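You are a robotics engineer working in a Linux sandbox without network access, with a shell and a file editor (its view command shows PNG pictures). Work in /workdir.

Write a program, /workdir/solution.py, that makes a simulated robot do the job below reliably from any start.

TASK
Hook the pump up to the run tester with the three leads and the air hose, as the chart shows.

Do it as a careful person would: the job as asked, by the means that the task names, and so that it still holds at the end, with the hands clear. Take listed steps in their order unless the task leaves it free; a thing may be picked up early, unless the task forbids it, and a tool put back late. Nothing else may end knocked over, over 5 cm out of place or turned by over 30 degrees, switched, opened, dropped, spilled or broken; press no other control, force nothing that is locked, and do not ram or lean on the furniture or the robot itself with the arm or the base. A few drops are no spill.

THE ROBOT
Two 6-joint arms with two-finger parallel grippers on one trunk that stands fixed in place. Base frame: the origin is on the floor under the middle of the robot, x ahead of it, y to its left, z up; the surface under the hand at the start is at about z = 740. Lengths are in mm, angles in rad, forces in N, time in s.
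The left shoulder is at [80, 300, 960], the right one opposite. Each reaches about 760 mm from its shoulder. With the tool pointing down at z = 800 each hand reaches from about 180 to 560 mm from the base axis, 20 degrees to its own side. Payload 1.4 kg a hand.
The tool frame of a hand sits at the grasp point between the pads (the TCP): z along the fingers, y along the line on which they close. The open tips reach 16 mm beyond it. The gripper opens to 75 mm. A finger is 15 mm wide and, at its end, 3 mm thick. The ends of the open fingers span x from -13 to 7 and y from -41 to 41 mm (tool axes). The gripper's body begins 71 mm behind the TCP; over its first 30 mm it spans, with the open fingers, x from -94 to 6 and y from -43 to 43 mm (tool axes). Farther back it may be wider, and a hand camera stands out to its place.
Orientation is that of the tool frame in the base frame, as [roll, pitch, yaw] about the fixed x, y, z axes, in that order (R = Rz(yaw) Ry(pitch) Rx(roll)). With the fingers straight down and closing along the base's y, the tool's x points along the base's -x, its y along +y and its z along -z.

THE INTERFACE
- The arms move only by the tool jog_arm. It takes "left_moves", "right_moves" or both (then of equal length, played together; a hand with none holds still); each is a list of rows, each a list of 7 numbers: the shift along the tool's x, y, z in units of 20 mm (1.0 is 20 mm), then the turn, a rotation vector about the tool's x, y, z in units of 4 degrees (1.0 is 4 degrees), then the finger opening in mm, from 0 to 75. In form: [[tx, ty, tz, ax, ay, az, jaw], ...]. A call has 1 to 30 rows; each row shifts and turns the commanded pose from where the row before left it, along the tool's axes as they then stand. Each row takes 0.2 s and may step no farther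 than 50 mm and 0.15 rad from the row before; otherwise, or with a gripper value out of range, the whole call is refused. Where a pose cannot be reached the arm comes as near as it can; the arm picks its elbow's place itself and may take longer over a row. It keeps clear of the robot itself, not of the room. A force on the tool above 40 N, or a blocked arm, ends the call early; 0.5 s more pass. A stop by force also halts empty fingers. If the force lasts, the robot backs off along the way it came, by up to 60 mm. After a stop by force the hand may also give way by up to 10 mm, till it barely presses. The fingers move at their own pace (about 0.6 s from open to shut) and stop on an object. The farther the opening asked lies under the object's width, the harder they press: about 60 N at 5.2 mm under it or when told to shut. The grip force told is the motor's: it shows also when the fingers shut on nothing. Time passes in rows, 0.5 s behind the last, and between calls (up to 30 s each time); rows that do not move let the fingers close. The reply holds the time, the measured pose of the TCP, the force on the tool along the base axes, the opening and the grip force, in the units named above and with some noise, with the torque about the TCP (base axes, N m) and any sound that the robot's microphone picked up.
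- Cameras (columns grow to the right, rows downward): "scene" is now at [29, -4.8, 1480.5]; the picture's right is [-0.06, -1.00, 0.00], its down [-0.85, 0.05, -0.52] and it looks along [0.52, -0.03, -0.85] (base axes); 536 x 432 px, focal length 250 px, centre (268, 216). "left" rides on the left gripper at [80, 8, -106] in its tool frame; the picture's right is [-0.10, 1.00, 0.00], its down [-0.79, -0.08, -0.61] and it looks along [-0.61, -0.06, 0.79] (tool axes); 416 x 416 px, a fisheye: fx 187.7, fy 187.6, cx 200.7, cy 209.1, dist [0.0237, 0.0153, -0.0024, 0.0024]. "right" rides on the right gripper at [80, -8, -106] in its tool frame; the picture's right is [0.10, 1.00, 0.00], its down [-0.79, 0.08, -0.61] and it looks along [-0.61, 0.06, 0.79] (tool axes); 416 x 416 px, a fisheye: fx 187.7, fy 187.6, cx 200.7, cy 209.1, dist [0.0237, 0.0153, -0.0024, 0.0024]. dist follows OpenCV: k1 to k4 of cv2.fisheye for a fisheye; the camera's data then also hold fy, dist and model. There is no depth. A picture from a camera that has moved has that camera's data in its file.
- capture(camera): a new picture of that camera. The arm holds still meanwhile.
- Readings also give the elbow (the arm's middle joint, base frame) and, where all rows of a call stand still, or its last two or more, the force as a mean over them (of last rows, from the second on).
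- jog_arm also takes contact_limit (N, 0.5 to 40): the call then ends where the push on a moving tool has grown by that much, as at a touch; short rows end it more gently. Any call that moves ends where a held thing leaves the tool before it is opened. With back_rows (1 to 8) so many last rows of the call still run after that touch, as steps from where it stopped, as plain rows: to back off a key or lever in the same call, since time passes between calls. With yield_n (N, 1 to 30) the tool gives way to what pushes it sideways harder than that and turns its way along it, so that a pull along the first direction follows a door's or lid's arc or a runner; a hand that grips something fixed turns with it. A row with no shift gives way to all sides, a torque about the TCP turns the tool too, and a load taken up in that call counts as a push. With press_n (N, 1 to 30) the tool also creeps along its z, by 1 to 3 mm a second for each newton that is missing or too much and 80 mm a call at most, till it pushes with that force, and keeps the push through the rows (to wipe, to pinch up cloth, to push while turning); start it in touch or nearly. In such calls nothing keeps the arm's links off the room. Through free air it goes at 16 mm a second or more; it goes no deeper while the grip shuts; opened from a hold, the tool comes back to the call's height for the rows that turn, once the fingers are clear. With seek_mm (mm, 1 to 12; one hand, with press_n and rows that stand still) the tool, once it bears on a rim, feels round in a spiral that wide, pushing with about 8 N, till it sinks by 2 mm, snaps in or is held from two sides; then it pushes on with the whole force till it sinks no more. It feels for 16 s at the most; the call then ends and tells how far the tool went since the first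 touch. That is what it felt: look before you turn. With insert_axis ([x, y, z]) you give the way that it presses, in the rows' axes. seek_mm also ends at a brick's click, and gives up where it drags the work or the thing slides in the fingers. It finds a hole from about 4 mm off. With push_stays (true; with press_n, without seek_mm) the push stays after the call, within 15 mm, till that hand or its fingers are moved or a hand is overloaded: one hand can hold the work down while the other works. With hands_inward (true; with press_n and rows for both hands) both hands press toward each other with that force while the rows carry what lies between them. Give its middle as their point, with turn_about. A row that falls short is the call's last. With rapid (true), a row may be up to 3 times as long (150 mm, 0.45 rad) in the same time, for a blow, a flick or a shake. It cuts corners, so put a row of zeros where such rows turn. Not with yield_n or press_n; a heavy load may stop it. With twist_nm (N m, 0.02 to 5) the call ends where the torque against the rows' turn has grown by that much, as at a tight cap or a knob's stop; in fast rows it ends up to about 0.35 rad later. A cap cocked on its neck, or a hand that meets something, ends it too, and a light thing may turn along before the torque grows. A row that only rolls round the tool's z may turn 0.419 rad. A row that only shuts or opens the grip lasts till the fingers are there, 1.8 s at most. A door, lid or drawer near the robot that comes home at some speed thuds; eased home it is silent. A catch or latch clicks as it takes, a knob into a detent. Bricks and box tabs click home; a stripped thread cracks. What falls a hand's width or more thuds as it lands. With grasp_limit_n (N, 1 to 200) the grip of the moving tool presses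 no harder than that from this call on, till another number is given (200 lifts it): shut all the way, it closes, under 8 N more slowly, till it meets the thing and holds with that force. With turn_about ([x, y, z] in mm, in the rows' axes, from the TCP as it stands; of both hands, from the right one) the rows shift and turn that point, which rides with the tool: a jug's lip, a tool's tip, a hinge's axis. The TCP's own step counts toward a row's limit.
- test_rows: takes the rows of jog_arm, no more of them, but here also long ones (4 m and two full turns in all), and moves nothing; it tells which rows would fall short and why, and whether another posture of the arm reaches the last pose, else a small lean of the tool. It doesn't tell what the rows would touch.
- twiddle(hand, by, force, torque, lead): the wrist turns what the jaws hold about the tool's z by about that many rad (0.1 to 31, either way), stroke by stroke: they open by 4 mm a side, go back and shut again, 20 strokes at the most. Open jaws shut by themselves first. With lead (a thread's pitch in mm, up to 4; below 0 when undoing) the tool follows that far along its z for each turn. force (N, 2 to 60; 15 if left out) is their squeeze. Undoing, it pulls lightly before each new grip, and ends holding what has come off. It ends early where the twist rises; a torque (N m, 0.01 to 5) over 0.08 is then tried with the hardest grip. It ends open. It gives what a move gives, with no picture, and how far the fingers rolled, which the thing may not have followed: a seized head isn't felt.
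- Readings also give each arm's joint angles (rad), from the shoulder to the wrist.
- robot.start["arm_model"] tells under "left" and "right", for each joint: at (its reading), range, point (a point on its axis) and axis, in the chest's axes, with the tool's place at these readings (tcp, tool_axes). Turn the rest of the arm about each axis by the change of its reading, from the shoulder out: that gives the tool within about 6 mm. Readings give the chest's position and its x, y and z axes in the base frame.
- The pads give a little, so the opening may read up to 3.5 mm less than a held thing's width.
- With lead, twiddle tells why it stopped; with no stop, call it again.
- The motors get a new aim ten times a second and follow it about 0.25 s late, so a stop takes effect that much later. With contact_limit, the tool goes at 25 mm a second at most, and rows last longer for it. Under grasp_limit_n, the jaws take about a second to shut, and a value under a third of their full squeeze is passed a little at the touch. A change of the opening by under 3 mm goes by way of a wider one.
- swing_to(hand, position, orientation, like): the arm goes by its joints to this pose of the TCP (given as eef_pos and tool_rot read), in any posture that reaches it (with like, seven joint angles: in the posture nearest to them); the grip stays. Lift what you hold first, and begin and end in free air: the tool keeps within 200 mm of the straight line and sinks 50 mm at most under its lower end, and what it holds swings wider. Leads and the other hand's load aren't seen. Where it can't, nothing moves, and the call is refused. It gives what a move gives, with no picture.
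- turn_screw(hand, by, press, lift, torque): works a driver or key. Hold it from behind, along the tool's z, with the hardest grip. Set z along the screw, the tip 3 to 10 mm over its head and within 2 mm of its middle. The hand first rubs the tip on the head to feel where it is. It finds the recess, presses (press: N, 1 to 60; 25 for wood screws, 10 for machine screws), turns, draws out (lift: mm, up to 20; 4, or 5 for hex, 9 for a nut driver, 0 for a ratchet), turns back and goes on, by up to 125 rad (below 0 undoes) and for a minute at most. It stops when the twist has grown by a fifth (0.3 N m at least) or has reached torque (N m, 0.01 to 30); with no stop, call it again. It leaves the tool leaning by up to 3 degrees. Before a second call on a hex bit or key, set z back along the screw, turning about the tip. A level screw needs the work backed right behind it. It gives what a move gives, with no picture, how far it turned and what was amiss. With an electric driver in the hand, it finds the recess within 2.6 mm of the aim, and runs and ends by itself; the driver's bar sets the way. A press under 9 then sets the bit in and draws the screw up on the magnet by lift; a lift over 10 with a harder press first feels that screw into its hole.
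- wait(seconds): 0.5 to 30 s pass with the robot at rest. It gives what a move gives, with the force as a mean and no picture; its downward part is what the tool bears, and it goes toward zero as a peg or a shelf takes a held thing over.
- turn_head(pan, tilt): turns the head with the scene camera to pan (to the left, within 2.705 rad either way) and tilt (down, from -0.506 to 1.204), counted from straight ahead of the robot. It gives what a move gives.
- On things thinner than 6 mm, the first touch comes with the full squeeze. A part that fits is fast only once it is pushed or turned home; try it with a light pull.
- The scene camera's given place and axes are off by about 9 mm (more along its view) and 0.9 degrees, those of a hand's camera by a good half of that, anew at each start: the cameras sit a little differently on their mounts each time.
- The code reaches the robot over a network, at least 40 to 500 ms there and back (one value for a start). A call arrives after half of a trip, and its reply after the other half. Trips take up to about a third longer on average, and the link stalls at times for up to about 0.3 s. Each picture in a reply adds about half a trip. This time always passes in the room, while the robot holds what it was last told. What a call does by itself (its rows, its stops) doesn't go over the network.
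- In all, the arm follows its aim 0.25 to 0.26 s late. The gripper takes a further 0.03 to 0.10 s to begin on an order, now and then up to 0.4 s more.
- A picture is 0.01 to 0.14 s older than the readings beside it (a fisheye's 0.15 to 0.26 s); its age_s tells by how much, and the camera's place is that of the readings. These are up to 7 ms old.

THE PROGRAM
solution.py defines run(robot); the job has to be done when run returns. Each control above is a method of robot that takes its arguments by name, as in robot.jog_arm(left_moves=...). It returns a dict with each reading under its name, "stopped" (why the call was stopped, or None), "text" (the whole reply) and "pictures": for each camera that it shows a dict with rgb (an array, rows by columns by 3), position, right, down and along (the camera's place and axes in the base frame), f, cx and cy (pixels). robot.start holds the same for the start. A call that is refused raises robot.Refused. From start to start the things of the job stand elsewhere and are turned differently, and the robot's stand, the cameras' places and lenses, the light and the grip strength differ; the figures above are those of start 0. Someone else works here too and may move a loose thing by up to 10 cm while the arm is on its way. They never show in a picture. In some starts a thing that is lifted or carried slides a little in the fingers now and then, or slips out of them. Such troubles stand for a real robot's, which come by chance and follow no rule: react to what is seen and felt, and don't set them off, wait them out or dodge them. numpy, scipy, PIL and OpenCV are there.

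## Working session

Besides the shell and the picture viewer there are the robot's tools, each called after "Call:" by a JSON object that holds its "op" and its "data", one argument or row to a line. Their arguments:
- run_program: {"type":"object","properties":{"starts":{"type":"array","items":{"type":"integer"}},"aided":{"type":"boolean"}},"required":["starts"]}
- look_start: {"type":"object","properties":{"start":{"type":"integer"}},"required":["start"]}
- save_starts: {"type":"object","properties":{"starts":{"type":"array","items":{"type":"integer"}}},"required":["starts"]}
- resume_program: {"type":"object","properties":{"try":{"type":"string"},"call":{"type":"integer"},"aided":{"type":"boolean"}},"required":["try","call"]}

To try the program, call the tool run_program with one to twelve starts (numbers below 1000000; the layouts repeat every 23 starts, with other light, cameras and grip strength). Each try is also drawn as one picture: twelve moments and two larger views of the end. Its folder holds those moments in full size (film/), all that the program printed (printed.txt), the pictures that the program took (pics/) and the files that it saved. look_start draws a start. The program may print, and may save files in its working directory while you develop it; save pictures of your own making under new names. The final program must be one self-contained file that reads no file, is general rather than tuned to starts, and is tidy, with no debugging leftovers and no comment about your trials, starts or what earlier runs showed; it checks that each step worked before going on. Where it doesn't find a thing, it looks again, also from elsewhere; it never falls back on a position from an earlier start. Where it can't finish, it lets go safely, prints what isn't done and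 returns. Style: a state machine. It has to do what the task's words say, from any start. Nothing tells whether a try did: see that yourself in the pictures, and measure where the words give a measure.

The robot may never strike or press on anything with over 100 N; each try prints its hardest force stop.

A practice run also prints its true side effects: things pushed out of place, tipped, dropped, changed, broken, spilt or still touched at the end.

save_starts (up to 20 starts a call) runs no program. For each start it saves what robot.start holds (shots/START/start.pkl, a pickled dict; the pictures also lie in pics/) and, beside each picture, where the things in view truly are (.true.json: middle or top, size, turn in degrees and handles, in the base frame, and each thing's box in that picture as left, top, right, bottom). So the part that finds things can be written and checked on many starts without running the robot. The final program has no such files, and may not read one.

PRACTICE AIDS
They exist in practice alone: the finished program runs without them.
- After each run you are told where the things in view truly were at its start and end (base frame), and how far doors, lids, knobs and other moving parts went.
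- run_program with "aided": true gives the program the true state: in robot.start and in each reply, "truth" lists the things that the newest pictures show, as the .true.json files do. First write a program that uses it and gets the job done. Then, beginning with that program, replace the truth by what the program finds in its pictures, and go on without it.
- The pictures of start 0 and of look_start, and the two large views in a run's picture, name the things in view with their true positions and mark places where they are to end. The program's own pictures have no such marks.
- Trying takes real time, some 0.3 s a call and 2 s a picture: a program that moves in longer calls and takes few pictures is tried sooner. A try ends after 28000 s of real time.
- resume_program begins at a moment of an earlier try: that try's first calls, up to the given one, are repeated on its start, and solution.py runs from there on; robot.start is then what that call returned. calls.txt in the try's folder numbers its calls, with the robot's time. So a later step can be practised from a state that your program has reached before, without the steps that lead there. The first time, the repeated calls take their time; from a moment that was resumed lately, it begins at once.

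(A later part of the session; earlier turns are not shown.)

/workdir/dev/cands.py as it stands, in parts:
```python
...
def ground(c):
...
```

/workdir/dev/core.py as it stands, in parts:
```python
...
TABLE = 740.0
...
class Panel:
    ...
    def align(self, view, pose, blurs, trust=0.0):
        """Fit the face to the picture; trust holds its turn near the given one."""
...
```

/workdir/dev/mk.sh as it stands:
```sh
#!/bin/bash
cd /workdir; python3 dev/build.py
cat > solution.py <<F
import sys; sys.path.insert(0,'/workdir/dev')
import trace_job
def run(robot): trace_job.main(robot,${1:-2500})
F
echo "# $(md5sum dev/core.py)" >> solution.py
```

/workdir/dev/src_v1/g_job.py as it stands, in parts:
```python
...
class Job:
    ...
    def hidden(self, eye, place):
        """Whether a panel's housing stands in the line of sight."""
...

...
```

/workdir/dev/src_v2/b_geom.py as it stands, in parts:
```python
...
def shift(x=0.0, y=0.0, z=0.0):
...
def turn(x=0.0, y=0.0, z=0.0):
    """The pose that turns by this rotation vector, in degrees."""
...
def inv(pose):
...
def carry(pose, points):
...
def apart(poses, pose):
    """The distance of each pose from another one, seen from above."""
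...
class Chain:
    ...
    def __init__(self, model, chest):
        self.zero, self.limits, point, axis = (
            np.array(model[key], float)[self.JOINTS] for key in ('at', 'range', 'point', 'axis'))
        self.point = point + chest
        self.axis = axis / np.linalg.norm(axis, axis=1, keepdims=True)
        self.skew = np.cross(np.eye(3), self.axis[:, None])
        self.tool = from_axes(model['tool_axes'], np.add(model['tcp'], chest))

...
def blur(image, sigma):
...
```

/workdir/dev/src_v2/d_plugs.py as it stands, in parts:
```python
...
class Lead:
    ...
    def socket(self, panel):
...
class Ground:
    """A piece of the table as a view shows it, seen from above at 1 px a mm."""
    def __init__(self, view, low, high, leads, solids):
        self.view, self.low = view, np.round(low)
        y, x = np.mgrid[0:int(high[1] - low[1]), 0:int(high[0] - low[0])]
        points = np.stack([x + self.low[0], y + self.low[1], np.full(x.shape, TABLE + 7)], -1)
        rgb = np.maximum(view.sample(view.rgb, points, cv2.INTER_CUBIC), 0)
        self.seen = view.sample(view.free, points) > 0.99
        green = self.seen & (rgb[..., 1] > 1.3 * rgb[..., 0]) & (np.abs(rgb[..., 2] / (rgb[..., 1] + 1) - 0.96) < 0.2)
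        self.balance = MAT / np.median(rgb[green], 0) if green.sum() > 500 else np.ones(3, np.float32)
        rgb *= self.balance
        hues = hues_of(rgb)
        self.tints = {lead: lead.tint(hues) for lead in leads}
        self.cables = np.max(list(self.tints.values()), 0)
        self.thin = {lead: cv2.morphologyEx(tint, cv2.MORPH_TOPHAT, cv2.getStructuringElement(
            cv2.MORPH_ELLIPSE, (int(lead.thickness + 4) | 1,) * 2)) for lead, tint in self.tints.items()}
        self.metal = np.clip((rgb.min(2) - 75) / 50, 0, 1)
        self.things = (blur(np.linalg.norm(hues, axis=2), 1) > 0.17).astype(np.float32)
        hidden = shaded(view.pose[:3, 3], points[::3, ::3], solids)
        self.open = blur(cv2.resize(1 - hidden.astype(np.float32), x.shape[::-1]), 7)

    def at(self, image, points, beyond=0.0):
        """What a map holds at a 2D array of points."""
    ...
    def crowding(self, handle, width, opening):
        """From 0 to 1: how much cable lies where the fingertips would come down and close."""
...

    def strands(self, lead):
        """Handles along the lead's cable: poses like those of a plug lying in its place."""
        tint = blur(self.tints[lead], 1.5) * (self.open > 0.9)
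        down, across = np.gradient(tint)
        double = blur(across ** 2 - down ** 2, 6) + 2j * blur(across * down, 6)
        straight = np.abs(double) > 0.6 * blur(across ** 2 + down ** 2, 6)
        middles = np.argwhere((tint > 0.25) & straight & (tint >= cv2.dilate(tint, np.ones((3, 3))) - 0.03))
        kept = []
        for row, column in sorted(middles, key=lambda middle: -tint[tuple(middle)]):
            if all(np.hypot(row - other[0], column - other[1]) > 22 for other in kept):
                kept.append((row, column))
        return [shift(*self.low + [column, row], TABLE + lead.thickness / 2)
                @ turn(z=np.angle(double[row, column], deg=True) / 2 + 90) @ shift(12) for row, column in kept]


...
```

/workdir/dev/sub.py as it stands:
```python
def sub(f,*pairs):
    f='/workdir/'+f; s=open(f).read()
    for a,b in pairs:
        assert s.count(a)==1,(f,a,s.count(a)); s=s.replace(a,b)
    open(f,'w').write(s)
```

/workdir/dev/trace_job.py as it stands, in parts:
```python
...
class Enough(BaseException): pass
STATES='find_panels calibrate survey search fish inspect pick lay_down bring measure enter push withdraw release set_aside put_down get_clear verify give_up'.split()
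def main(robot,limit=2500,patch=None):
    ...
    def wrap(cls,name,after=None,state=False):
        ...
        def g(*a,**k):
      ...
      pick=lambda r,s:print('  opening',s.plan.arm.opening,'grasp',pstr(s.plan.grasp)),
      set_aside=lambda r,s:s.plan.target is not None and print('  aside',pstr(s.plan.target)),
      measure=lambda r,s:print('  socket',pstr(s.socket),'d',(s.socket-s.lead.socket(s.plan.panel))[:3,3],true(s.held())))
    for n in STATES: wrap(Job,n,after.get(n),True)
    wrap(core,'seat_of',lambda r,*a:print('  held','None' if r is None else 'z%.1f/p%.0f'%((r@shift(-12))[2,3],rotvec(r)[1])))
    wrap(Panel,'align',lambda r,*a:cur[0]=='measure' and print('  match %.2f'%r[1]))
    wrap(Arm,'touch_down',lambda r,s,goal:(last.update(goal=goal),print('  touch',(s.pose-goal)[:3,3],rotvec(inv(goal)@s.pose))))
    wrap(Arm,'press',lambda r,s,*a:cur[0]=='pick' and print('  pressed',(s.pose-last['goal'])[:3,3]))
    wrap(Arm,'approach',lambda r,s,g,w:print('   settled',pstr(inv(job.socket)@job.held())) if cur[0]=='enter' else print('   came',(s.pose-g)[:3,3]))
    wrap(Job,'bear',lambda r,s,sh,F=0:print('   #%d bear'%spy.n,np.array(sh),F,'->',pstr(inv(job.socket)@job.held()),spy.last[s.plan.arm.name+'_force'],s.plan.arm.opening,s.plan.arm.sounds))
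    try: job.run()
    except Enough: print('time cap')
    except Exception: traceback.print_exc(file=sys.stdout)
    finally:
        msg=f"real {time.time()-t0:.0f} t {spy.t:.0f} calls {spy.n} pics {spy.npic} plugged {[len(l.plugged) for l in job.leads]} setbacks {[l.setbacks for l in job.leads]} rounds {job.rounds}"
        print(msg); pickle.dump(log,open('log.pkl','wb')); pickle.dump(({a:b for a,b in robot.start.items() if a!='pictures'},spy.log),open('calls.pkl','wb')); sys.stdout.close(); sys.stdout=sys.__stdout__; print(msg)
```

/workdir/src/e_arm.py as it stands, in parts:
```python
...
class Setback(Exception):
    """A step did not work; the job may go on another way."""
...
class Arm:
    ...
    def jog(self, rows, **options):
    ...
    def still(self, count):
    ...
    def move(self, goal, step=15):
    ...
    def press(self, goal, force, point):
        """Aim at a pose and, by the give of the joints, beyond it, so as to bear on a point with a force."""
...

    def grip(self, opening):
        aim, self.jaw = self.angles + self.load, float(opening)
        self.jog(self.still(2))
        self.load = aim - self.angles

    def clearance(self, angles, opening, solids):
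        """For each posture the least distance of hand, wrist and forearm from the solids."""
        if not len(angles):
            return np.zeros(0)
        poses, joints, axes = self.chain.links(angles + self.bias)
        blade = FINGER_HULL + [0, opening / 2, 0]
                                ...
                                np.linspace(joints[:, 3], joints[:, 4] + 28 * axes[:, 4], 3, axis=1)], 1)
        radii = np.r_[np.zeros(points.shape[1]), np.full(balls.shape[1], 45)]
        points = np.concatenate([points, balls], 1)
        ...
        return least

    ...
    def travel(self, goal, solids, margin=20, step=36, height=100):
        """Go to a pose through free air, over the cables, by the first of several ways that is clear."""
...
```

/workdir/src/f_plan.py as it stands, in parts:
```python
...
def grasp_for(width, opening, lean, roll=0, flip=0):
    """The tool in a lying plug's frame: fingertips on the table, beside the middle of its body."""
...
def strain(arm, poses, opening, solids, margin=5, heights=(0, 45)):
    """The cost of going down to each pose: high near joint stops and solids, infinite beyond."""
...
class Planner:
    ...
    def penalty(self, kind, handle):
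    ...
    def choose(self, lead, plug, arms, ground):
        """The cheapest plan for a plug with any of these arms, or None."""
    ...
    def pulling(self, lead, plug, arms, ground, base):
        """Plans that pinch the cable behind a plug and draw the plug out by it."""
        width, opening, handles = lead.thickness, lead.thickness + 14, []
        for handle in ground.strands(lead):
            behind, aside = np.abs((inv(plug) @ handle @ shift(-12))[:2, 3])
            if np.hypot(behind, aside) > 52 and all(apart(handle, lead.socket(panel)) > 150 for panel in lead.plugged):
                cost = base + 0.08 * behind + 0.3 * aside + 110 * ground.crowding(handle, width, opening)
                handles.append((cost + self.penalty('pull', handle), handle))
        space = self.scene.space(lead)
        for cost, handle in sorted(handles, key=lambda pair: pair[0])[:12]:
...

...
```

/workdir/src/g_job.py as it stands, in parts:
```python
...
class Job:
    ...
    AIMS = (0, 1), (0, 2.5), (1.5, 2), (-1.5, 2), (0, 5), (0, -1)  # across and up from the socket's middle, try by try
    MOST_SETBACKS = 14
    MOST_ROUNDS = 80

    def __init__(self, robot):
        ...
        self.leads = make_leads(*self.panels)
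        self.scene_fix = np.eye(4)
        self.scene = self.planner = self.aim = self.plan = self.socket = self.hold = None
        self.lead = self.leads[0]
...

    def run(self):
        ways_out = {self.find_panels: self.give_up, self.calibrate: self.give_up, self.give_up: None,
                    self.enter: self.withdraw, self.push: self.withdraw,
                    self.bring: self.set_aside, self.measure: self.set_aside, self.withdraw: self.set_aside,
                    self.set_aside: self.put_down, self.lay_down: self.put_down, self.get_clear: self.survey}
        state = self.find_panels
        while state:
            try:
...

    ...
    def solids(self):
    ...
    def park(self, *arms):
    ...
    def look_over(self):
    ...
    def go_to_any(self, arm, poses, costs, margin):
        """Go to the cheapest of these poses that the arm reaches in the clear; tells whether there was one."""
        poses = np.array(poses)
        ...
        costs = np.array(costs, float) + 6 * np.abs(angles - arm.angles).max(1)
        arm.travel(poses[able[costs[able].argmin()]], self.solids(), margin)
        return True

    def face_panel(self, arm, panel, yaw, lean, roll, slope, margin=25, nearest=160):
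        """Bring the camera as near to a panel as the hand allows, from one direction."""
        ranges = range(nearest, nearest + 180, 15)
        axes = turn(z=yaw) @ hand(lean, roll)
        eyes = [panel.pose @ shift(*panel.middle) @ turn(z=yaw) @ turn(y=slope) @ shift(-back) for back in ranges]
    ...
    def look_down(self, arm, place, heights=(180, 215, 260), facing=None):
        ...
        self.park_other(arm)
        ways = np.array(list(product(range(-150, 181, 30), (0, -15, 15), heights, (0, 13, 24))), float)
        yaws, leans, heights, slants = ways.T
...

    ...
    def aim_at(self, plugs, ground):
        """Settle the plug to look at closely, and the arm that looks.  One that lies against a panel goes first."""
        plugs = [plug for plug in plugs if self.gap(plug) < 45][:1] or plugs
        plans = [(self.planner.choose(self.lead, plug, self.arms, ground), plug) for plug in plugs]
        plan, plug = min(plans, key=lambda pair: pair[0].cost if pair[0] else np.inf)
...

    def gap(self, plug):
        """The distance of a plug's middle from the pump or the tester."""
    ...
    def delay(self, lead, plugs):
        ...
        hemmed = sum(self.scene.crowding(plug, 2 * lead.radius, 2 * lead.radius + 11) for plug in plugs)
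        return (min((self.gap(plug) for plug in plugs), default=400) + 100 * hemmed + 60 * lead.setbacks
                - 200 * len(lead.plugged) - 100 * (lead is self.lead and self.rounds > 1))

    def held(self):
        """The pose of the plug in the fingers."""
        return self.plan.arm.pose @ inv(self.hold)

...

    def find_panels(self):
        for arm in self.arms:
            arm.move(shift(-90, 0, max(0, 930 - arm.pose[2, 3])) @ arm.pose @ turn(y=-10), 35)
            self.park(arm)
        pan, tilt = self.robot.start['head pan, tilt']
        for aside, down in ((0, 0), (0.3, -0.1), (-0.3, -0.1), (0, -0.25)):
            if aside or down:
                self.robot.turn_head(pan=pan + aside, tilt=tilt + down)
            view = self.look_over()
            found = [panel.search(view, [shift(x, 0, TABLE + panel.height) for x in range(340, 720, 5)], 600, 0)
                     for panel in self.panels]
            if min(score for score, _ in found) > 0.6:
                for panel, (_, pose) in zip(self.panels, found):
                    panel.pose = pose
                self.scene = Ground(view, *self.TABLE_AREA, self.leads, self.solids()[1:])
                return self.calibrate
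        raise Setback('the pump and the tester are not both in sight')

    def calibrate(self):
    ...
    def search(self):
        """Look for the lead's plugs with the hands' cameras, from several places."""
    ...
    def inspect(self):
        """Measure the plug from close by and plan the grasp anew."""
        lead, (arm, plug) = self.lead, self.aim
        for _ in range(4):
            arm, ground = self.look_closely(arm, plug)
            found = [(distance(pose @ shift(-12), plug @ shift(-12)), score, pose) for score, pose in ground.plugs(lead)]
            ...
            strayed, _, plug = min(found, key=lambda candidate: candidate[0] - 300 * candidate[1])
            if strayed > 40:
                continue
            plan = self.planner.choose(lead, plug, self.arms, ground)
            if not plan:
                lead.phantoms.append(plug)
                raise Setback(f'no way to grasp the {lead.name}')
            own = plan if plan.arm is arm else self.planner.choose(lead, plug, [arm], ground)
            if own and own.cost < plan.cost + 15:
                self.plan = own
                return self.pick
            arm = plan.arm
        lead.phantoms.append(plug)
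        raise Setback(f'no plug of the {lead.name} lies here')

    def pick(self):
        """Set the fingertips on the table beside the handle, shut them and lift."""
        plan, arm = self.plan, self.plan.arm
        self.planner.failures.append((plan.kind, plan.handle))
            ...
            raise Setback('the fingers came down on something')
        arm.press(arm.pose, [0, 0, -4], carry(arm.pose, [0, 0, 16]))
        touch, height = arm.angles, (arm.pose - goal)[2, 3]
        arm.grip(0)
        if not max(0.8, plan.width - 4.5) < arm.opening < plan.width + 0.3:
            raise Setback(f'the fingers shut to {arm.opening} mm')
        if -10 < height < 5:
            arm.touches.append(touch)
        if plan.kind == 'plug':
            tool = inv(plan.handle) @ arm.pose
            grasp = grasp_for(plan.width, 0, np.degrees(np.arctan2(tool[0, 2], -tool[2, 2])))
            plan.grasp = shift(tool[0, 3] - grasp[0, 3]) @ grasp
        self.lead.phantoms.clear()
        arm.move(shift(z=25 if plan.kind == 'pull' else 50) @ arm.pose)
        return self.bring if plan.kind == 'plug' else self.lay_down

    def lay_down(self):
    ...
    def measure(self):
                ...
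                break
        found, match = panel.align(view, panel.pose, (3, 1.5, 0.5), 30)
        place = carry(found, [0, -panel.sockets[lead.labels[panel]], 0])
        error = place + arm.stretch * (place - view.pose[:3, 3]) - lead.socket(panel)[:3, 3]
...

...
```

View /workdir/v/a.png

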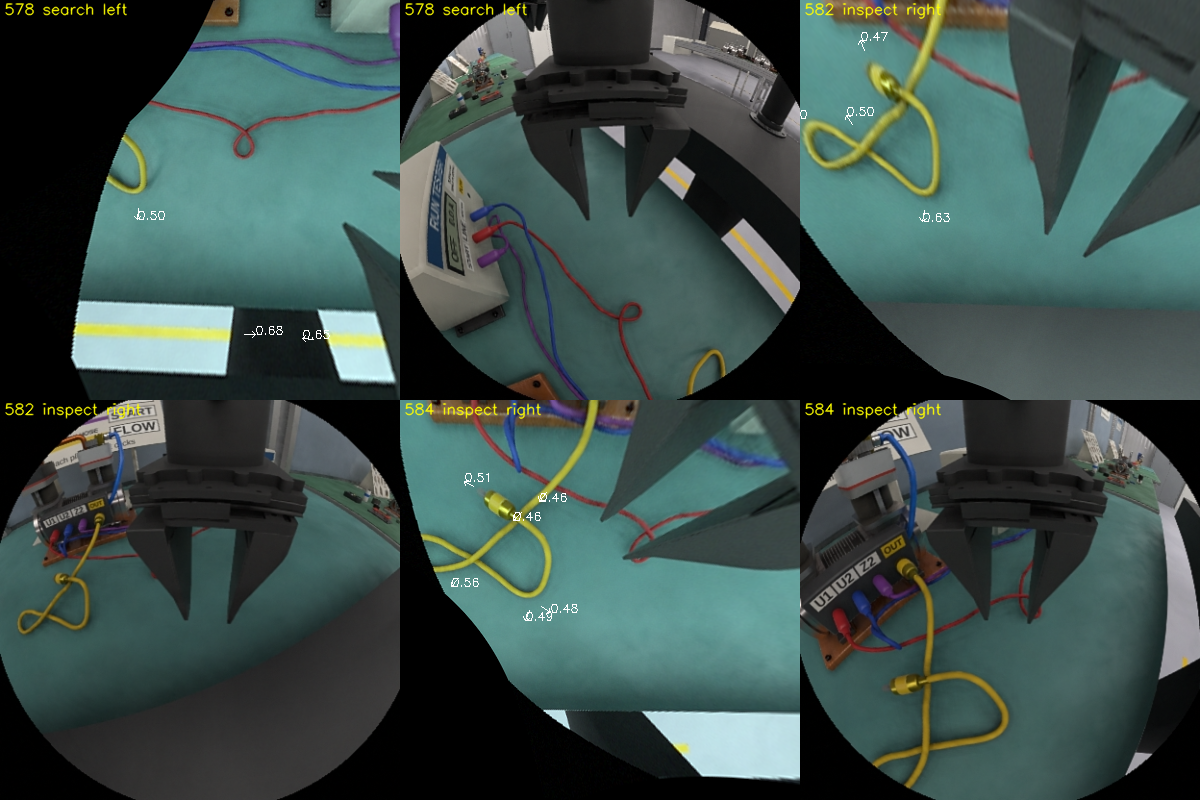

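```bash
cd /workdir; rm -rf dev/src_v3; cp -r src dev/src_v3; cd dev; python3 - <<'E'
from sub import sub
sub('src/b_geom.py',
("        self.point = point + chest\n","        self.limits[2, 0] = 0.35  # a straighter elbow does not follow its orders\n        self.point = point + chest\n"))
sub('src/e_arm.py',
("np.full(balls.shape[1], 45)]","np.full(balls.shape[1], 54)]"),
("""    def grip(self, opening):
        aim, self.jaw = self.angles + self.load, float(opening)
        self.jog(self.still(2))
        self.load = aim - self.angles
""","""    def rest(self, force):
        \"\"\"Bear down with the fingertips.\"\"\"
        self.press(self.pose, [0, 0, -force], carry(self.pose, [0, 0, 16]))

    def grip(self, opening, force=200):
        aim, self.jaw = self.angles + self.load, float(opening)
        self.jog(self.still(2), grasp_limit_n=force)
        self.load = aim - self.angles
"""))
sub('src/d_plugs.py',
("""        self.open = blur(cv2.resize(1 - hidden.astype(np.float32), x.shape[::-1]), 7)
""","""        self.open = blur(cv2.resize(1 - hidden.astype(np.float32), x.shape[::-1]), 7)
        self.open *= blur(green.astype(np.float32), 12) > 0.1
"""),
("""    def strands(self, lead):
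""","""    def trail(self, lead, plug):
        \"\"\"Points along the cable that leaves a plug, as far as it can be followed.\"\"\"
        tint, bends = blur(self.tints[lead], 1.5), np.arange(-24, 25, 4)
        turns, ahead = np.array([turn(z=bend) for bend in bends]), np.outer(np.arange(4, 25, 3), [-1, 0, 0])
        poses, lost = [plug @ shift(-32)], 0
        while len(poses) < 32 and lost < 3:
            shares = self.at(tint, carry(poses[-1] @ turns, ahead)).mean(1)
            best = (shares - 0.003 * np.abs(bends)).argmax()
            poses.append(poses[-1] @ turns[best] @ shift(-8))
            lost = lost + 1 if shares[best] < 0.1 else 0
        return np.array(poses)

    def strands(self, lead):
"""))
sub('src/f_plan.py',
("""        width, opening, handles = lead.thickness, lead.thickness + 14, []
        for handle in ground.strands(lead):
            behind, aside = np.abs((inv(plug) @ handle @ shift(-12))[:2, 3])
            if np.hypot(behind, aside) > 52 and all(apart(handle, lead.socket(panel)) > 150 for panel in lead.plugged):
                cost = base + 0.08 * behind + 0.3 * aside + 110 * ground.crowding(handle, width, opening)
                handles.append((cost + self.penalty('pull', handle), handle))
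""","""        width, opening, trail, handles = lead.thickness, lead.thickness + 16, ground.trail(lead, plug), []
        for handle in ground.strands(lead):
            middle = handle @ shift(-12)
            if apart(middle, plug) > 52 and all(apart(middle, lead.socket(panel)) > 90 for panel in lead.plugged):
                stray = np.clip(apart(trail, middle).min() - 6, 0, 12)
                cost = base + 0.1 * apart(middle, plug) + 9 * stray + 70 * ground.crowding(handle, width, opening)
                handles.append((cost + self.penalty('pull', handle), handle))
"""))
sub('src/g_job.py',
("""    MOST_SETBACKS = 14
    MOST_ROUNDS = 80
""","""    APRON = 70  # a plug that lies nearer to a panel may get shut in by those in the sockets above it
    MOST_SETBACKS = 24
    MOST_ROUNDS = 110
"""),
("""        ways_out = {self.find_panels: self.give_up, self.calibrate: self.give_up, self.give_up: None,
                    self.enter""","""        ways_out = {self.draw_back: self.find_panels, self.find_panels: self.find_panels,
                    self.calibrate: self.find_panels, self.give_up: None,
                    self.enter"""),
("        state = self.find_panels\n","        state = self.draw_back\n"),
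("""        arm.travel(poses[able[costs[able].argmin()]], self.solids(), margin)
        return True
""","""        try:
            arm.travel(poses[able[costs[able].argmin()]], self.solids(), margin)
        except Setback as trouble:
            print(f'{arm.name} hand: {trouble}')
            return False
        return True
"""),
("""Go to the cheapest of these poses that the arm reaches in the clear; tells whether there was one.""",
 """Go to the cheapest of these poses that the arm reaches in the clear; tells whether it got there."""),
("(0, -15, 15), heights","(0, -15, 15, 30), heights"),
("""        plugs = [plug for plug in plugs if self.gap(plug) < 45][:1] or plugs
""","""        plugs = sorted((plug for plug in plugs if self.gap(plug) < self.APRON), key=self.gap)[:1] or plugs
"""),
("""        return (min((self.gap(plug) for plug in plugs), default=400) + 100 * hemmed + 60 * lead.setbacks
                - 200 * len(lead.plugged) - 100 * (lead is self.lead and self.rounds > 1))
""","""        gap = min((self.gap(plug) for plug in plugs), default=400)
        return (gap - 450 * (gap < self.APRON) + 100 * hemmed + 60 * lead.setbacks
                - 200 * len(lead.plugged) - 100 * (lead is self.lead and self.rounds > 1))
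"""),
("""    def find_panels(self):
        for arm in self.arms:
            arm.move(shift(-90, 0, max(0, 930 - arm.pose[2, 3])) @ arm.pose @ turn(y=-10), 35)
            self.park(arm)
        pan, tilt = self.robot.start['head pan, tilt']
        for aside, down in ((0, 0), (0.3, -0.1), (-0.3, -0.1), (0, -0.25)):
            if aside or down:
                self.robot.turn_head(pan=pan + aside, tilt=tilt + down)
            view = self.look_over()
            found = [panel.search(view, [shift(x, 0, TABLE + panel.height) for x in range(340, 720, 5)], 600, 0)
                     for panel in self.panels]
            if min(score for score, _ in found) > 0.6:
                for panel, (_, pose) in zip(self.panels, found):
                    panel.pose = pose
                self.scene = Ground(view, *self.TABLE_AREA, self.leads, self.solids()[1:])
                return self.calibrate
        raise Setback('the pump and the tester are not both in sight')
""","""    def draw_back(self):
        for arm in self.arms:
            arm.move(shift(-90, 0, max(0, 930 - arm.pose[2, 3])) @ arm.pose @ turn(y=-10), 35)
        return self.find_panels

    def find_panels(self):
        \"\"\"Find the pump and the tester with the scene camera; each time anew, the head looks another way.\"\"\"
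        if not self.glances:
            return self.give_up
        glance = self.glances.pop(0)
        self.park()
        if any(glance):
            pan, tilt = np.add(self.robot.start['head pan, tilt'], glance).tolist()
            self.robot.turn_head(pan=pan, tilt=tilt)
        view = self.look_over()
        found = [panel.search(view, [shift(x, 0, TABLE + panel.height) for x in range(340, 720, 5)], 600, 0)
                 for panel in self.panels]
        if min(score for score, _ in found) < 0.6:
            raise Setback('the pump and the tester are not both in sight')
        for panel, (_, pose) in zip(self.panels, found):
            panel.pose = pose
        for arm in self.arms:
            arm.sightings.clear()
        self.scene = Ground(view, *self.TABLE_AREA, self.leads, self.solids()[1:])
        return self.calibrate
"""),
("        self.scene_fix = np.eye(4)\n","        self.glances = [(0, 0), (0.2, -0.1), (-0.2, -0.1), (0, -0.25), (0, -0.05)]\n        self.scene_fix = np.eye(4)\n"),
("""        lead, (arm, plug) = self.lead, self.aim
        for _ in range(4):
            arm, ground""","""        lead, (arm, plug), asked = self.lead, self.aim, []
        for _ in range(4):
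            asked.append(arm)
            arm, ground"""),
("""            if strayed > 40:
                continue
            plan = self.planner.choose(lead, plug, self.arms, ground)
            if not plan:
                lead.phantoms.append(plug)
                raise Setback(f'no way to grasp the {lead.name}')
            own = plan if plan.arm is arm else self.planner.choose(lead, plug, [arm], ground)
            if own and own.cost < plan.cost + 15:
                self.plan = own
                return self.pick
            arm = plan.arm
        lead.phantoms.append(plug)
""","""            if strayed > 40:
                asked.clear()
                continue
            plan = self.planner.choose(lead, plug, self.arms, ground)
            if not plan:
                lead.phantoms += [self.aim[1], plug]
                raise Setback(f'no way to grasp the {lead.name}')
            own = plan if plan.arm is arm else self.planner.choose(lead, plug, [arm], ground)
            self.plan = own if own and own.cost < plan.cost + 15 else plan
            if self.plan.arm in (arm, *asked):
                return self.pick
            arm = plan.arm
        lead.phantoms += [self.aim[1], plug]
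"""),
("""        \"\"\"Set the fingertips on the table beside the handle, shut them and lift.\"\"\"
""","""        \"\"\"Set the fingertips on the table beside the handle and shut them.\"\"\"
"""),
("""        arm.press(arm.pose, [0, 0, -4], carry(arm.pose, [0, 0, 16]))
        touch, height = arm.angles, (arm.pose - goal)[2, 3]
        arm.grip(0)
        if not max(0.8, plan.width - 4.5) < arm.opening < plan.width + 0.3:
            raise Setback(f'the fingers shut to {arm.opening} mm')
        if -10 < height < 5:
            arm.touches.append(touch)
        if plan.kind == 'plug':
            tool = inv(plan.handle) @ arm.pose
            grasp = grasp_for(plan.width, 0, np.degrees(np.arctan2(tool[0, 2], -tool[2, 2])))
            plan.grasp = shift(tool[0, 3] - grasp[0, 3]) @ grasp
        self.lead.phantoms.clear()
        arm.move(shift(z=25 if plan.kind == 'pull' else 50) @ arm.pose)
        return self.bring if plan.kind == 'plug' else self.lay_down
""","""        arm.rest(4)
        touch, height = arm.angles, (arm.pose - goal)[2, 3]
        if plan.kind == 'plug':
            self.flatten(arm)
        arm.grip(0)
        if not plan.width - 4.5 < arm.opening < plan.width + 0.3:
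            raise Setback(f'the fingers shut to {arm.opening} mm')
        if -10 < height < 5:
            arm.touches.append(touch)
        if plan.kind == 'plug':
            tool = inv(plan.handle) @ arm.pose
            grasp = grasp_for(plan.width, 0, np.degrees(np.arctan2(tool[0, 2], -tool[2, 2])))
            plan.grasp = shift(tool[0, 3] - grasp[0, 3]) @ grasp
        self.lead.phantoms.clear()
        return self.lift

    def lift(self):
        \"\"\"Lift what is held; a plug goes backward first, so that its pin hooks no cable.\"\"\"
        plan, arm = self.plan, self.plan.arm
        back = shift(*-25 * plan.handle[:3, 0]) @ shift(z=8) @ arm.pose
        if plan.kind != 'pull' and np.isfinite(strain(arm, back[None], plan.width, self.solids(), 8)[0]):
            arm.move(back, 8)
        arm.move(shift(z=25 if plan.kind == 'pull' else 45) @ arm.pose)
        return self.bring if plan.kind == 'plug' else self.lay_down
"""),
("""    def held(self):
""","""    def flatten(self, arm):
        \"\"\"Stroke a plug down onto the table with a light grip, as its cable may be lifting its tail.\"\"\"
        down = arm.pose
        for _ in range(3):
            if (arm.pose - down)[2, 3] < 3:
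                arm.move(shift(z=4.5) @ down)
        arm.grip(0, 4)
        arm.press(down, [0, 0, -12], carry(down, [0, 0, 16]))

    def held(self):
"""),
("""        found, match = panel.align(view, panel.pose, (3, 1.5, 0.5), 30)
""","""        guesses = panel.pose, panel.search(view, [panel.pose], 12, 12)[1]
        found, match = max((panel.align(view, guess, (2, 1, 0.5), 30) for guess in guesses), key=lambda fit: fit[1])
"""),
)
sub('dev/trace_job.py',
("STATES='find_panels calibrate survey search fish inspect pick lay_down","STATES='draw_back find_panels calibrate survey search fish inspect pick lift lay_down"),
("""    wrap(Arm,'approach',""","""    wrap(Arm,'move',lambda r,s,*a:cur[0]=='pick' and print('  raised',(s.pose-last['goal'])[:3,3]))
    wrap(Arm,'grip',lambda r,s,*a:cur[0]=='pick' and print('  grip',a,s.opening,spy.last[s.name+'_grasp_force'],(s.pose-last['goal'])[:3,3],spy.last[s.name+'_force']))
    wrap(Arm,'approach',"""))
E
./mk.sh 2500; cat t30.py
```

```text
import sys; sys.path.insert(0,'/workdir/dev')
from show import *
from lib import PUMP
import json,glob
def fake(s):
    class R: start=pickle.load(open(f'/workdir/shots/{s}/start.pkl','rb')); Refused=KeyError
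    job=Job(R); px,py=PUMP[s]
    job.panels[0].pose=shift(px-57,py+50,801); job.panels[1].pose=shift(px-57,py-240,802)
    T=json.load(open(glob.glob(f'/workdir/shots/{s}/pics/*scene.true.json')[0])); T=T if isinstance(T,list) else [v for v in T.values() if isinstance(v,list)][0]
    t=time.time(); job.planner=Planner(job.arms,job.leads,job.solids()); 
    job.planner.solids=job.solids(); job.planner.scene=job.scene=Ground(View(R.start['pictures']['scene']),*job.TABLE_AREA,job.leads,job.solids()[1:])
    return job,T,time.time()-t
def pl(p,lead): return f"{p.kind} {p.arm.name} c{p.cost:.0f} {pstr(p.handle)} o{p.opening} l{np.degrees(np.arcsin(p.grasp[0,2])):.0f} -> {pstr(p.target) if p.target is not None else lead.labels[p.panel]}" if p else 'None'
if __name__=='__main__':
  for s in map(int,sys.argv[1:]):
    job,T,dt=fake(s); print('###',s,PUMP[s],'%.1fs'%dt,{(a.name[0]+l.labels[p]):round(c) for (a,l,p),c in job.planner.reach.items() if np.isfinite(c)})
    for lead in job.leads:
        for sc,plug in job.scene.plugs(lead)[:3]:
            t=time.time(); p=job.planner.choose(lead,plug,job.arms,job.scene); print('  ',lead.name[:4],'%.2f'%sc,pstr(plug),pl(p,lead),'%.1fs'%(time.time()-t))
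        print('    strands',len(job.scene.strands(lead)))
```

```bash
cd /workdir/dev; python3 - <<'E'
from sub import sub
sub('src/g_job.py',("[0, 0, -12], carry(down","[0, 0, -8], carry(down"))
sub('dev/vw.py',("    if say:","    for s,p in D[:2]:\n        for q in g.trail(lead,p): cv2.circle(im,px(q[:2,3]),1,(0,0,255),-1)\n    if say:"))
E
./mk.sh 2500; python3 t30.py 0 2 5 10 13 19 | cut -c1-220; python3 vw.py 024_start10 181,420,-180,150 240,420,-180,150 477,420,-180,170 024_start5 59,450,-130,170 024_start7 151,450,-130,170 024_start8 557,380,200,150 | cut -c1-50
```

```text
### 0 (587, 72) 4.2s {'lU1': 5, 'lU2': 6, 'lZ2': 7, 'lOUT': 8, 'rU1': 13, 'rLINE': 3, 'rU2': 12, 'rNEUTRAL': 2, 'rZ2': 11, 'rSTART': 4, 'rOUT': 10, 'rFLOW': 0}
   red  1.01 [382.9 86.8 746.5 | -109.0 0.0 0.0] move left c36 [382.9 86.8 746.5 | -109.0 0.0 0.0] o27.0 l0 -> [394.0 0.0 746.5 | -60.0 0.0 0.0] 2.8s
   red  1.01 [341.7 100.6 746.5 | -109.0 0.0 0.0] plug left c-5 [341.7 100.6 746.5 | -109.0 0.0 0.0] o28.0 l49 -> U1 0.1s
    strands 16
   blue 1.00 [377.1 -247.0 746.5 | 82.0 0.0 0.0] plug right c118 [377.1 -247.0 746.5 | 82.0 0.0 0.0] o20.0 l49 -> NEUTRAL 2.2s
   blue 0.90 [332.6 -240.0 746.5 | 85.0 0.0 0.0] pull right c114 [317.2 -359.2 742.0 | 79.5 0.0 0.0] o20 l0 -> [282.0 0.0 742.0 | 79.5 0.0 0.0] 2.8s
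    strands 6
   purp 0.84 [603.9 254.5 746.5 | -56.0 0.0 0.0] plug left c1 [603.9 254.5 746.5 | -56.0 0.0 0.0] o28.0 l49 -> Z2 0.1s
   purp 0.75 [566.7 231.7 746.5 | -57.0 0.0 0.0] plug left c4 [566.7 231.7 746.5 | -57.0 0.0 0.0] o28.0 l49 -> Z2 0.1s
    strands 9
   air  1.03 [356.0 -156.6 748.0 | 88.0 0.0 0.0] plug right c-9 [356.0 -156.6 748.0 | 88.0 0.0 0.0] o31 l49 -> FLOW 0.1s
   air  0.83 [400.6 -157.2 748.0 | 86.0 0.0 0.0] plug right c-7 [400.6 -157.2 748.0 | 86.0 0.0 0.0] o31 l49 -> FLOW 0.1s
   air  0.62 [351.3 -224.8 748.0 | -96.0 0.0 0.0] plug left c-2 [351.3 -224.8 748.0 | -96.0 0.0 0.0] o31 l49 -> OUT 0.1s
    strands 16
### 2 (587, 122) 2.8s {'lU1': 4, 'lU2': 5, 'lZ2': 6, 'lSTART': 13, 'lOUT': 6, 'rLINE': 4, 'rNEUTRAL': 3, 'rZ2': 12, 'rSTART': 5, 'rOUT': 12, 'rFLOW': 2}
   red  1.03 [408.5 158.3 746.5 | -100.0 0.0 0.0] plug left c12 [408.5 158.3 746.5 | -100.0 0.0 0.0] o28.0 l49 -> U1 0.1s
   red  1.01 [364.9 165.8 746.5 | -98.0 0.0 0.0] plug left c-6 [364.9 165.8 746.5 | -98.0 0.0 0.0] o28.0 l49 -> U1 0.1s
    strands 12
   blue 1.02 [472.1 -91.1 746.5 | 112.0 0.0 0.0] move right c46 [472.1 -91.1 746.5 | 112.0 0.0 0.0] o27.0 l-20 -> [394.0 0.0 746.5 | -60.0 0.0 0.0] 1.6s
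   blue 0.86 [513.1 -73.9 746.5 | 113.0 0.0 0.0] None 0.3s
    strands 2
   purp 0.99 [482.4 250.7 746.5 | -85.0 0.0 0.0] plug left c-3 [482.4 250.7 746.5 | -85.0 0.0 0.0] o28.0 l49 -> Z2 0.2s
   purp 0.81 [434.6 241.1 746.5 | -87.0 0.0 0.0] plug left c78 [434.6 241.1 746.5 | -87.0 0.0 0.0] o28.0 l49 -> Z2 2.3s
    strands 6
   air  1.00 [395.5 -85.9 748.0 | 102.0 0.0 0.0] plug right c-7 [395.5 -85.9 748.0 | 102.0 0.0 0.0] o31 l49 -> FLOW 0.1s
   air  0.98 [352.3 -96.5 748.0 | 103.0 0.0 0.0] plug right c-7 [352.3 -96.5 748.0 | 103.0 0.0 0.0] o31 l49 -> FLOW 0.1s
    strands 15
### 5 (587, 222) 3.2s {'lU1': 1, 'lLINE': 11, 'lU2': 2, 'lNEUTRAL': 12, 'lZ2': 3, 'lSTART': 10, 'lOUT': 3, 'rLINE': 7, 'rNEUTRAL': 6, 'rSTART': 8, 'rFLOW': 5}
   red  0.97 [398.3 259.0 746.5 | -83.0 0.0 0.0] plug left c-9 [398.3 259.0 746.5 | -83.0 0.0 0.0] o28.0 l49 -> U1 0.1s
   red  0.87 [355.5 251.2 746.5 | -82.0 0.0 0.0] plug left c-9 [355.5 251.2 746.5 | -82.0 0.0 0.0] o28.0 l49 -> U1 0.1s
    strands 12
   blue 0.82 [473.2 -20.1 746.5 | 94.0 0.0 0.0] move right c71 [473.2 -20.1 746.5 | 94.0 0.0 0.0] o27.0 l25 -> [450.0 35.0 746.5 | 0.0 0.0 0.0] 1.8s
   blue 0.81 [517.0 -16.1 746.5 | 95.0 0.0 0.0] pull left c228 [473.8 -91.2 742.0 | 100.5 0.0 0.0] o20 l-49 -> [366.0 105.0 742.0 | 100.5 0.0 0.0] 0.8s
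    strands 11
   purp 0.68 [445.5 350.7 746.5 | -73.0 0.0 0.0] plug left c-5 [445.5 350.7 746.5 | -73.0 0.0 0.0] o28.0 l49 -> Z2 0.1s
    strands 8
   air  0.93 [332.0 -21.8 748.0 | 118.0 0.0 0.0] plug right c-5 [332.0 -21.8 748.0 | 118.0 0.0 0.0] o31 l49 -> FLOW 0.1s
   air  0.91 [371.3 -1.8 748.0 | 116.0 0.0 0.0] plug right c-5 [371.3 -1.8 748.0 | 116.0 0.0 0.0] o31 l49 -> FLOW 0.1s
   air  0.58 [465.9 -205.1 748.0 | -64.0 0.0 0.0] plug left c29 [465.9 -205.1 748.0 | -64.0 0.0 0.0] o23 l49 -> OUT 2.2s
    strands 19
### 10 (587, 172) 2.4s {'lU1': 2, 'lLINE': 12, 'lU2': 3, 'lZ2': 4, 'lSTART': 11, 'lOUT': 5, 'rLINE': 6, 'rNEUTRAL': 5, 'rSTART': 7, 'rFLOW': 3}
   red  1.02 [313.2 277.2 746.5 | -123.0 0.0 0.0] move left c44 [313.2 277.2 746.5 | -123.0 0.0 0.0] o27.0 l0 -> [394.0 210.0 746.5 | 60.0 0.0 0.0] 1.4s
   red  1.01 [351.7 252.7 746.5 | -123.0 0.0 0.0] move left c42 [351.7 252.7 746.5 | -123.0 0.0 0.0] o27.0 l0 -> [394.0 210.0 746.5 | 60.0 0.0 0.0] 2.0s
    strands 19
   blue 0.95 [456.4 -105.5 746.5 | 61.0 0.0 0.0] plug right c-5 [456.4 -105.5 746.5 | 61.0 0.0 0.0] o28.0 l49 -> NEUTRAL 0.2s
   blue 0.89 [495.5 -129.7 746.5 | 56.0 0.0 0.0] move right c74 [495.5 -129.7 746.5 | 56.0 0.0 0.0] o27.0 l49 -> [478.0 -245.0 746.5 | 60.0 0.0 0.0] 1.3s
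    strands 16
   purp 0.97 [439.9 125.9 746.5 | -110.0 0.0 0.0] move right c36 [439.9 125.9 746.5 | -110.0 0.0 0.0] o27.0 l-25 -> [394.0 70.0 746.5 | -60.0 0.0 0.0] 2.3s
   purp 0.88 [482.1 109.7 746.5 | -112.0 0.0 0.0] move left c73 [482.1 109.7 746.5 | -112.0 0.0 0.0] o27.0 l-20 -> [394.0 105.0 746.5 | -60.0 0.0 0.0] 1.4s
    strands 20
   air  0.99 [322.1 -58.4 748.0 | 99.0 0.0 0.0] plug right c-6 [322.1 -58.4 748.0 | 99.0 0.0 0.0] o31 l49 -> FLOW 0.1s
   air  0.94 [368.5 -51.9 748.0 | 97.0 0.0 0.0] plug right c-5 [368.5 -51.9 748.0 | 97.0 0.0 0.0] o31 l49 -> FLOW 0.1s
   air  0.60 [389.7 -226.1 748.0 | 103.0 0.0 0.0] move right c54 [389.7 -226.1 748.0 | 103.0 0.0 0.0] o24 l25 -> [478.0 -245.0 748.0 | 30.0 0.0 0.0] 1.8s
    strands 19
### 13 (587, 272) 2.8s {'lU1': 1, 'lLINE': 9, 'lU2': 0, 'lNEUTRAL': 10, 'lZ2': 1, 'lSTART': 8, 'lOUT': 2, 'lFLOW': 12, 'rLINE': 9, 'rNEUTRAL': 8, 'rSTART': 10, 'rFLOW': 6}
   red  0.99 [363.8 256.8 746.5 | -94.0 0.0 0.0] move left c33 [363.8 256.8 746.5 | -94.0 0.0 0.0] o27.0 l25 -> [422.0 210.0 746.5 | -30.0 0.0 0.0] 1.6s
   red  0.98 [319.4 259.1 746.5 | -94.0 0.0 0.0] move left c34 [319.4 259.1 746.5 | -94.0 0.0 0.0] o27.0 l0 -> [394.0 105.0 746.5 | -60.0 0.0 0.0] 1.5s
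    strands 11
   blue 1.01 [427.5 -127.6 746.5 | 77.0 0.0 0.0] plug right c-2 [427.5 -127.6 746.5 | 77.0 0.0 0.0] o28.0 l49 -> NEUTRAL 0.1s
   blue 0.90 [384.5 -117.3 746.5 | 75.0 0.0 0.0] plug right c-2 [384.5 -117.3 746.5 | 75.0 0.0 0.0] o28.0 l49 -> NEUTRAL 0.1s
    strands 15
   purp 0.74 [508.7 437.9 746.5 | -120.0 0.0 0.0] move left c61 [508.7 437.9 746.5 | -120.0 0.0 0.0] o27.0 l0 -> [422.0 245.0 746.5 | 60.0 0.0 0.0] 0.9s
    strands 1
   air  0.88 [478.6 -152.7 748.0 | 87.0 0.0 0.0] plug right c15 [478.6 -152.7 748.0 | 87.0 0.0 0.0] o31 l49 -> FLOW 0.1s
   air  0.80 [522.6 -152.3 748.0 | 86.0 0.0 0.0] plug right c52 [522.6 -152.3 748.0 | 86.0 0.0 0.0] o31 l49 -> FLOW 1.3s
    strands 18
### 19 (587, 122) 2.5s {'lU1': 4, 'lU2': 5, 'lZ2': 6, 'lSTART': 13, 'lOUT': 6, 'rLINE': 4, 'rNEUTRAL': 3, 'rZ2': 12, 'rSTART': 5, 'rOUT': 12, 'rFLOW': 2}
   red  0.96 [372.7 87.6 746.5 | -107.0 0.0 0.0] plug left c9 [372.7 87.6 746.5 | -107.0 0.0 0.0] o28.0 l49 -> U1 0.1s
   red  0.93 [329.9 101.8 746.5 | -108.0 0.0 0.0] plug left c-6 [329.9 101.8 746.5 | -108.0 0.0 0.0] o28.0 l49 -> U1 0.1s
    strands 9
   blue 0.98 [342.8 -103.4 746.5 | 126.0 0.0 0.0] move right c36 [342.8 -103.4 746.5 | 126.0 0.0 0.0] o27.0 l0 -> [394.0 0.0 746.5 | 60.0 0.0 0.0] 1.9s
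   blue 0.92 [379.4 -77.6 746.5 | 126.0 0.0 0.0] move right c35 [379.4 -77.6 746.5 | 126.0 0.0 0.0] o27.0 l0 -> [394.0 0.0 746.5 | 60.0 0.0 0.0] 2.0s
    strands 3
   purp 0.98 [457.7 80.0 746.5 | -96.0 0.0 0.0] move right c41 [457.7 80.0 746.5 | -96.0 0.0 0.0] o27.0 l-25 -> [394.0 0.0 746.5 | -60.0 0.0 0.0] 1.9s
   purp 0.95 [502.7 75.6 746.5 | -96.0 0.0 0.0] pull left c121 [522.1 267.0 742.0 | 84.9 0.0 0.0] o20 l-49 -> [282.0 -140.0 742.0 | 84.9 0.0 0.0] 0.5s
    strands 5
   air  0.49 [475.6 -372.8 748.0 | 122.0 0.0 0.0] move right c56 [475.6 -372.8 748.0 | 122.0 0.0 0.0] o30 l0 -> [394.0 -35.0 748.0 | -30.0 0.0 0.0] 1.0s
    strands 3
181 inspect right eye [ 481. -125.  922.] [(np.flo
240 inspect left eye [334. -20. 962.] [(np.float64
477 survey scene eye [  13.   32. 1480.] [(np.floa
60 inspect right eye [538. -30. 923.] [(np.float64
150 survey scene eye [  36.  -12. 1476.] [(np.floa
557 inspect left eye [ 307.  144. 1003.] [(np.floa
```

View /workdir/v/a.png

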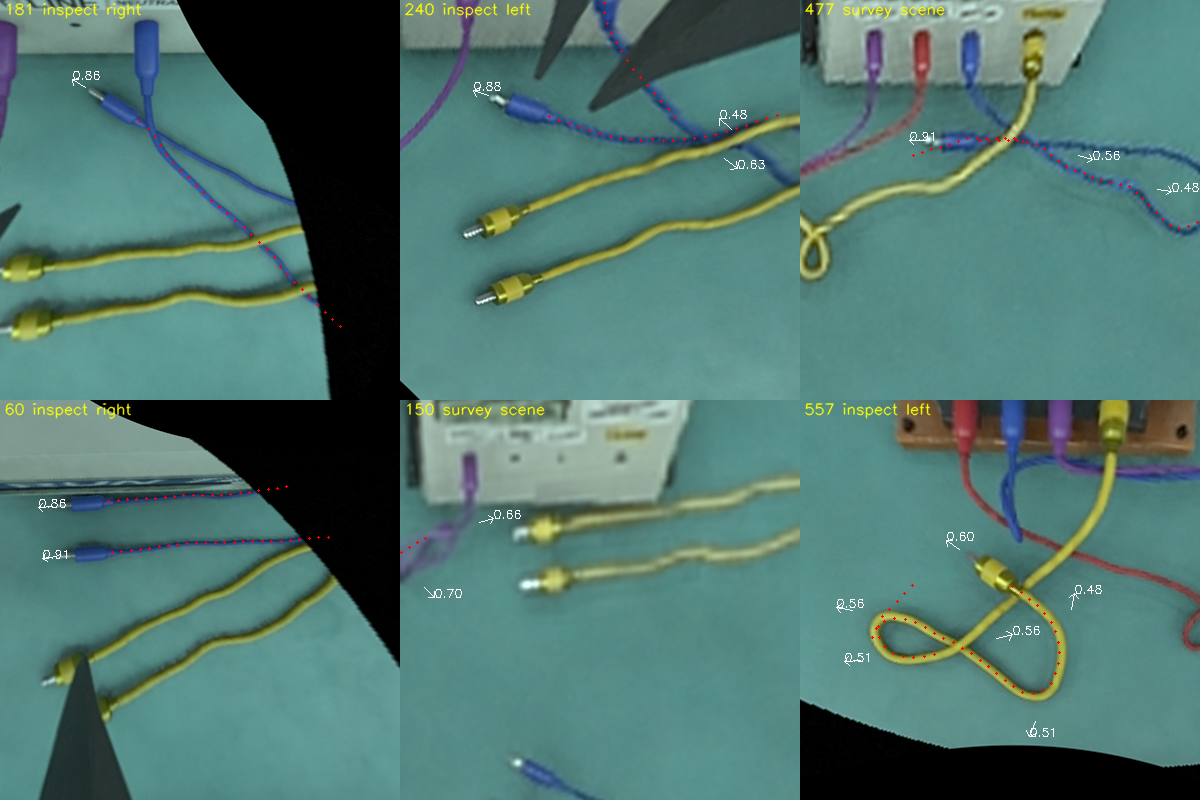

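```bash
cd /workdir/dev; python3 - <<'E'
from sub import sub
sub('src/d_plugs.py',("tint, bends = blur(self.tints[lead], 1.5), np.arange(-24, 25, 4)","tint, bends = np.minimum(blur(self.tints[lead], 1.2), 0.4), np.arange(-24, 25, 3)"),
("0.003 * np.abs(bends)","0.002 * np.abs(bends)"),("shares[best] < 0.1 ","shares[best] < 0.08 "))
E
./mk.sh 230; python3 vw.py 024_start10 181,420,-180,150 240,420,-180,150 477,420,-180,170 024_start5 59,450,-130,170 57,450,-130,170 024_start8 557,380,200,150 | cut -c1-50
```

```text
181 inspect right eye [ 481. -125.  922.] [(np.flo
240 inspect left eye [334. -20. 962.] [(np.float64
477 survey scene eye [  13.   32. 1480.] [(np.floa
60 inspect right eye [538. -30. 923.] [(np.float64
57 survey scene eye [  35.   19. 1485.] []
557 inspect left eye [ 307.  144. 1003.] [(np.floa
```

View /workdir/v/a.png

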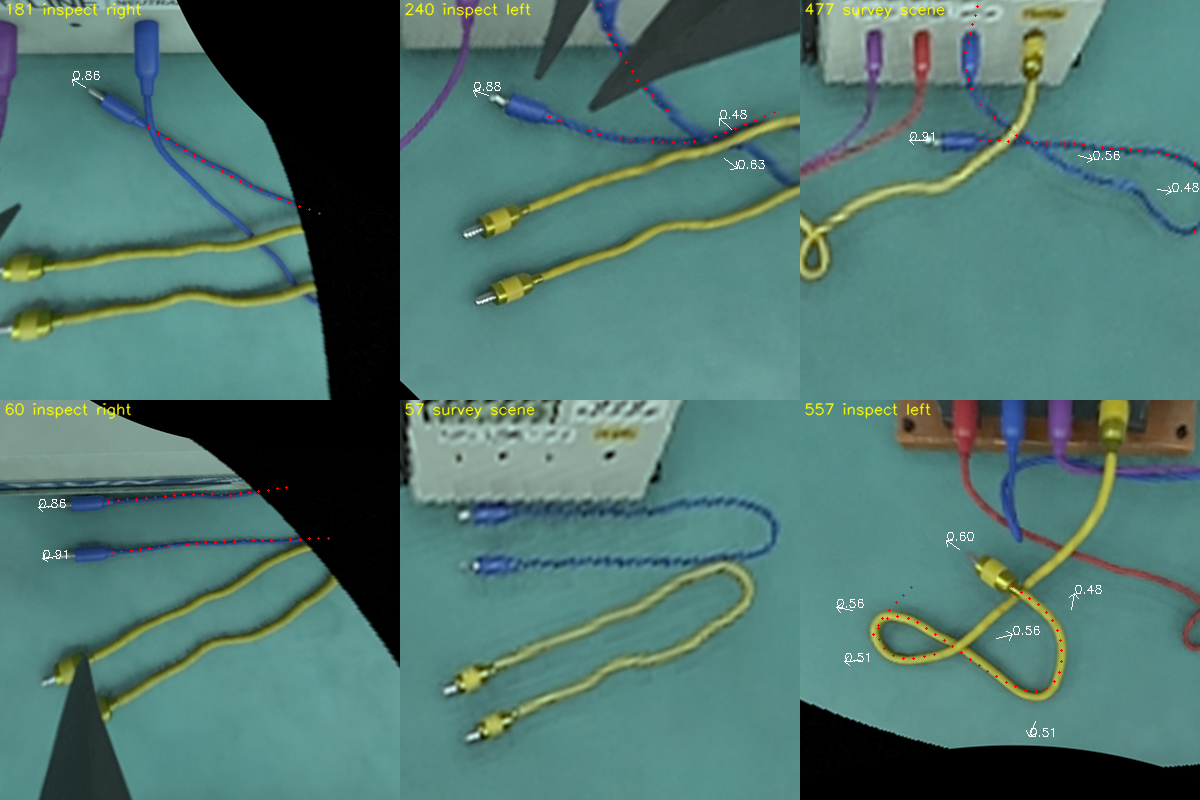

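Call:
{"op": "run_program", "data": {
  "starts": [10],
  "aided": true
}}

```text
start 10: the program ran to its end; ended at 275 s after 120 calls; force stops 0; side effects: none; picture: runs/025_start10/film.png
truly, at the start (base frame, mm): red test lead middle [415.0, 393.0, 743.0]; red plug middle [321.0, 285.0, 746.0], turned -32.0 degrees; red plug middle [359.0, 262.0, 746.0], turned -32.0 degrees; blue test lead middle [395.0, -230.0, 743.0]; blue plug middle [453.0, -100.0, 746.0], turned -28.0 degrees; blue plug middle [490.0, -123.0, 746.0], turned -34.0 degrees; purple test lead middle [479.0, 273.0, 743.0]; purple plug middle [443.0, 141.0, 746.0], turned -19.0 degrees; purple plug middle [484.0, 127.0, 746.0], turned -19.0 degrees; yellow air hose middle [371.0, -194.0, 746.0]; hose plug middle [329.0, -57.0, 747.0], turned 9.0 degrees; hose plug middle [373.0, -51.0, 747.0], turned 9.0 degrees
truly, at the end (base frame, mm): red test lead middle [415.0, 393.0, 743.0]; red plug middle [321.0, 285.0, 746.0], turned -32.0 degrees; red plug middle [359.0, 261.0, 746.0], turned -32.0 degrees; blue test lead middle [411.0, -221.0, 757.0]; blue plug middle [453.0, -100.0, 746.0], turned -30.0 degrees; blue plug middle [519.0, -140.0, 802.0], turned -90.0 degrees; purple test lead middle [433.0, 294.0, 748.0]; purple plug middle [444.0, 143.0, 746.0], turned -12.0 degrees; purple plug middle [398.0, 203.0, 748.0], turned -120.0 degrees; yellow air hose middle [373.0, -187.0, 746.0]; hose plug middle [329.0, -57.0, 747.0], turned 8.0 degrees; hose plug middle [369.0, -40.0, 747.0], turned 6.0 degrees; finished twin pump middle [587.0, 172.0, 859.0], turned -90.0 degrees; hook-up chart middle [799.0, 86.0, 948.0], turned -93.0 degrees
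real 422 t 275 calls 120 pics 32 plugged [0, 1, 0, 0] setbacks [0, 0, 0, 0] rounds 3
```

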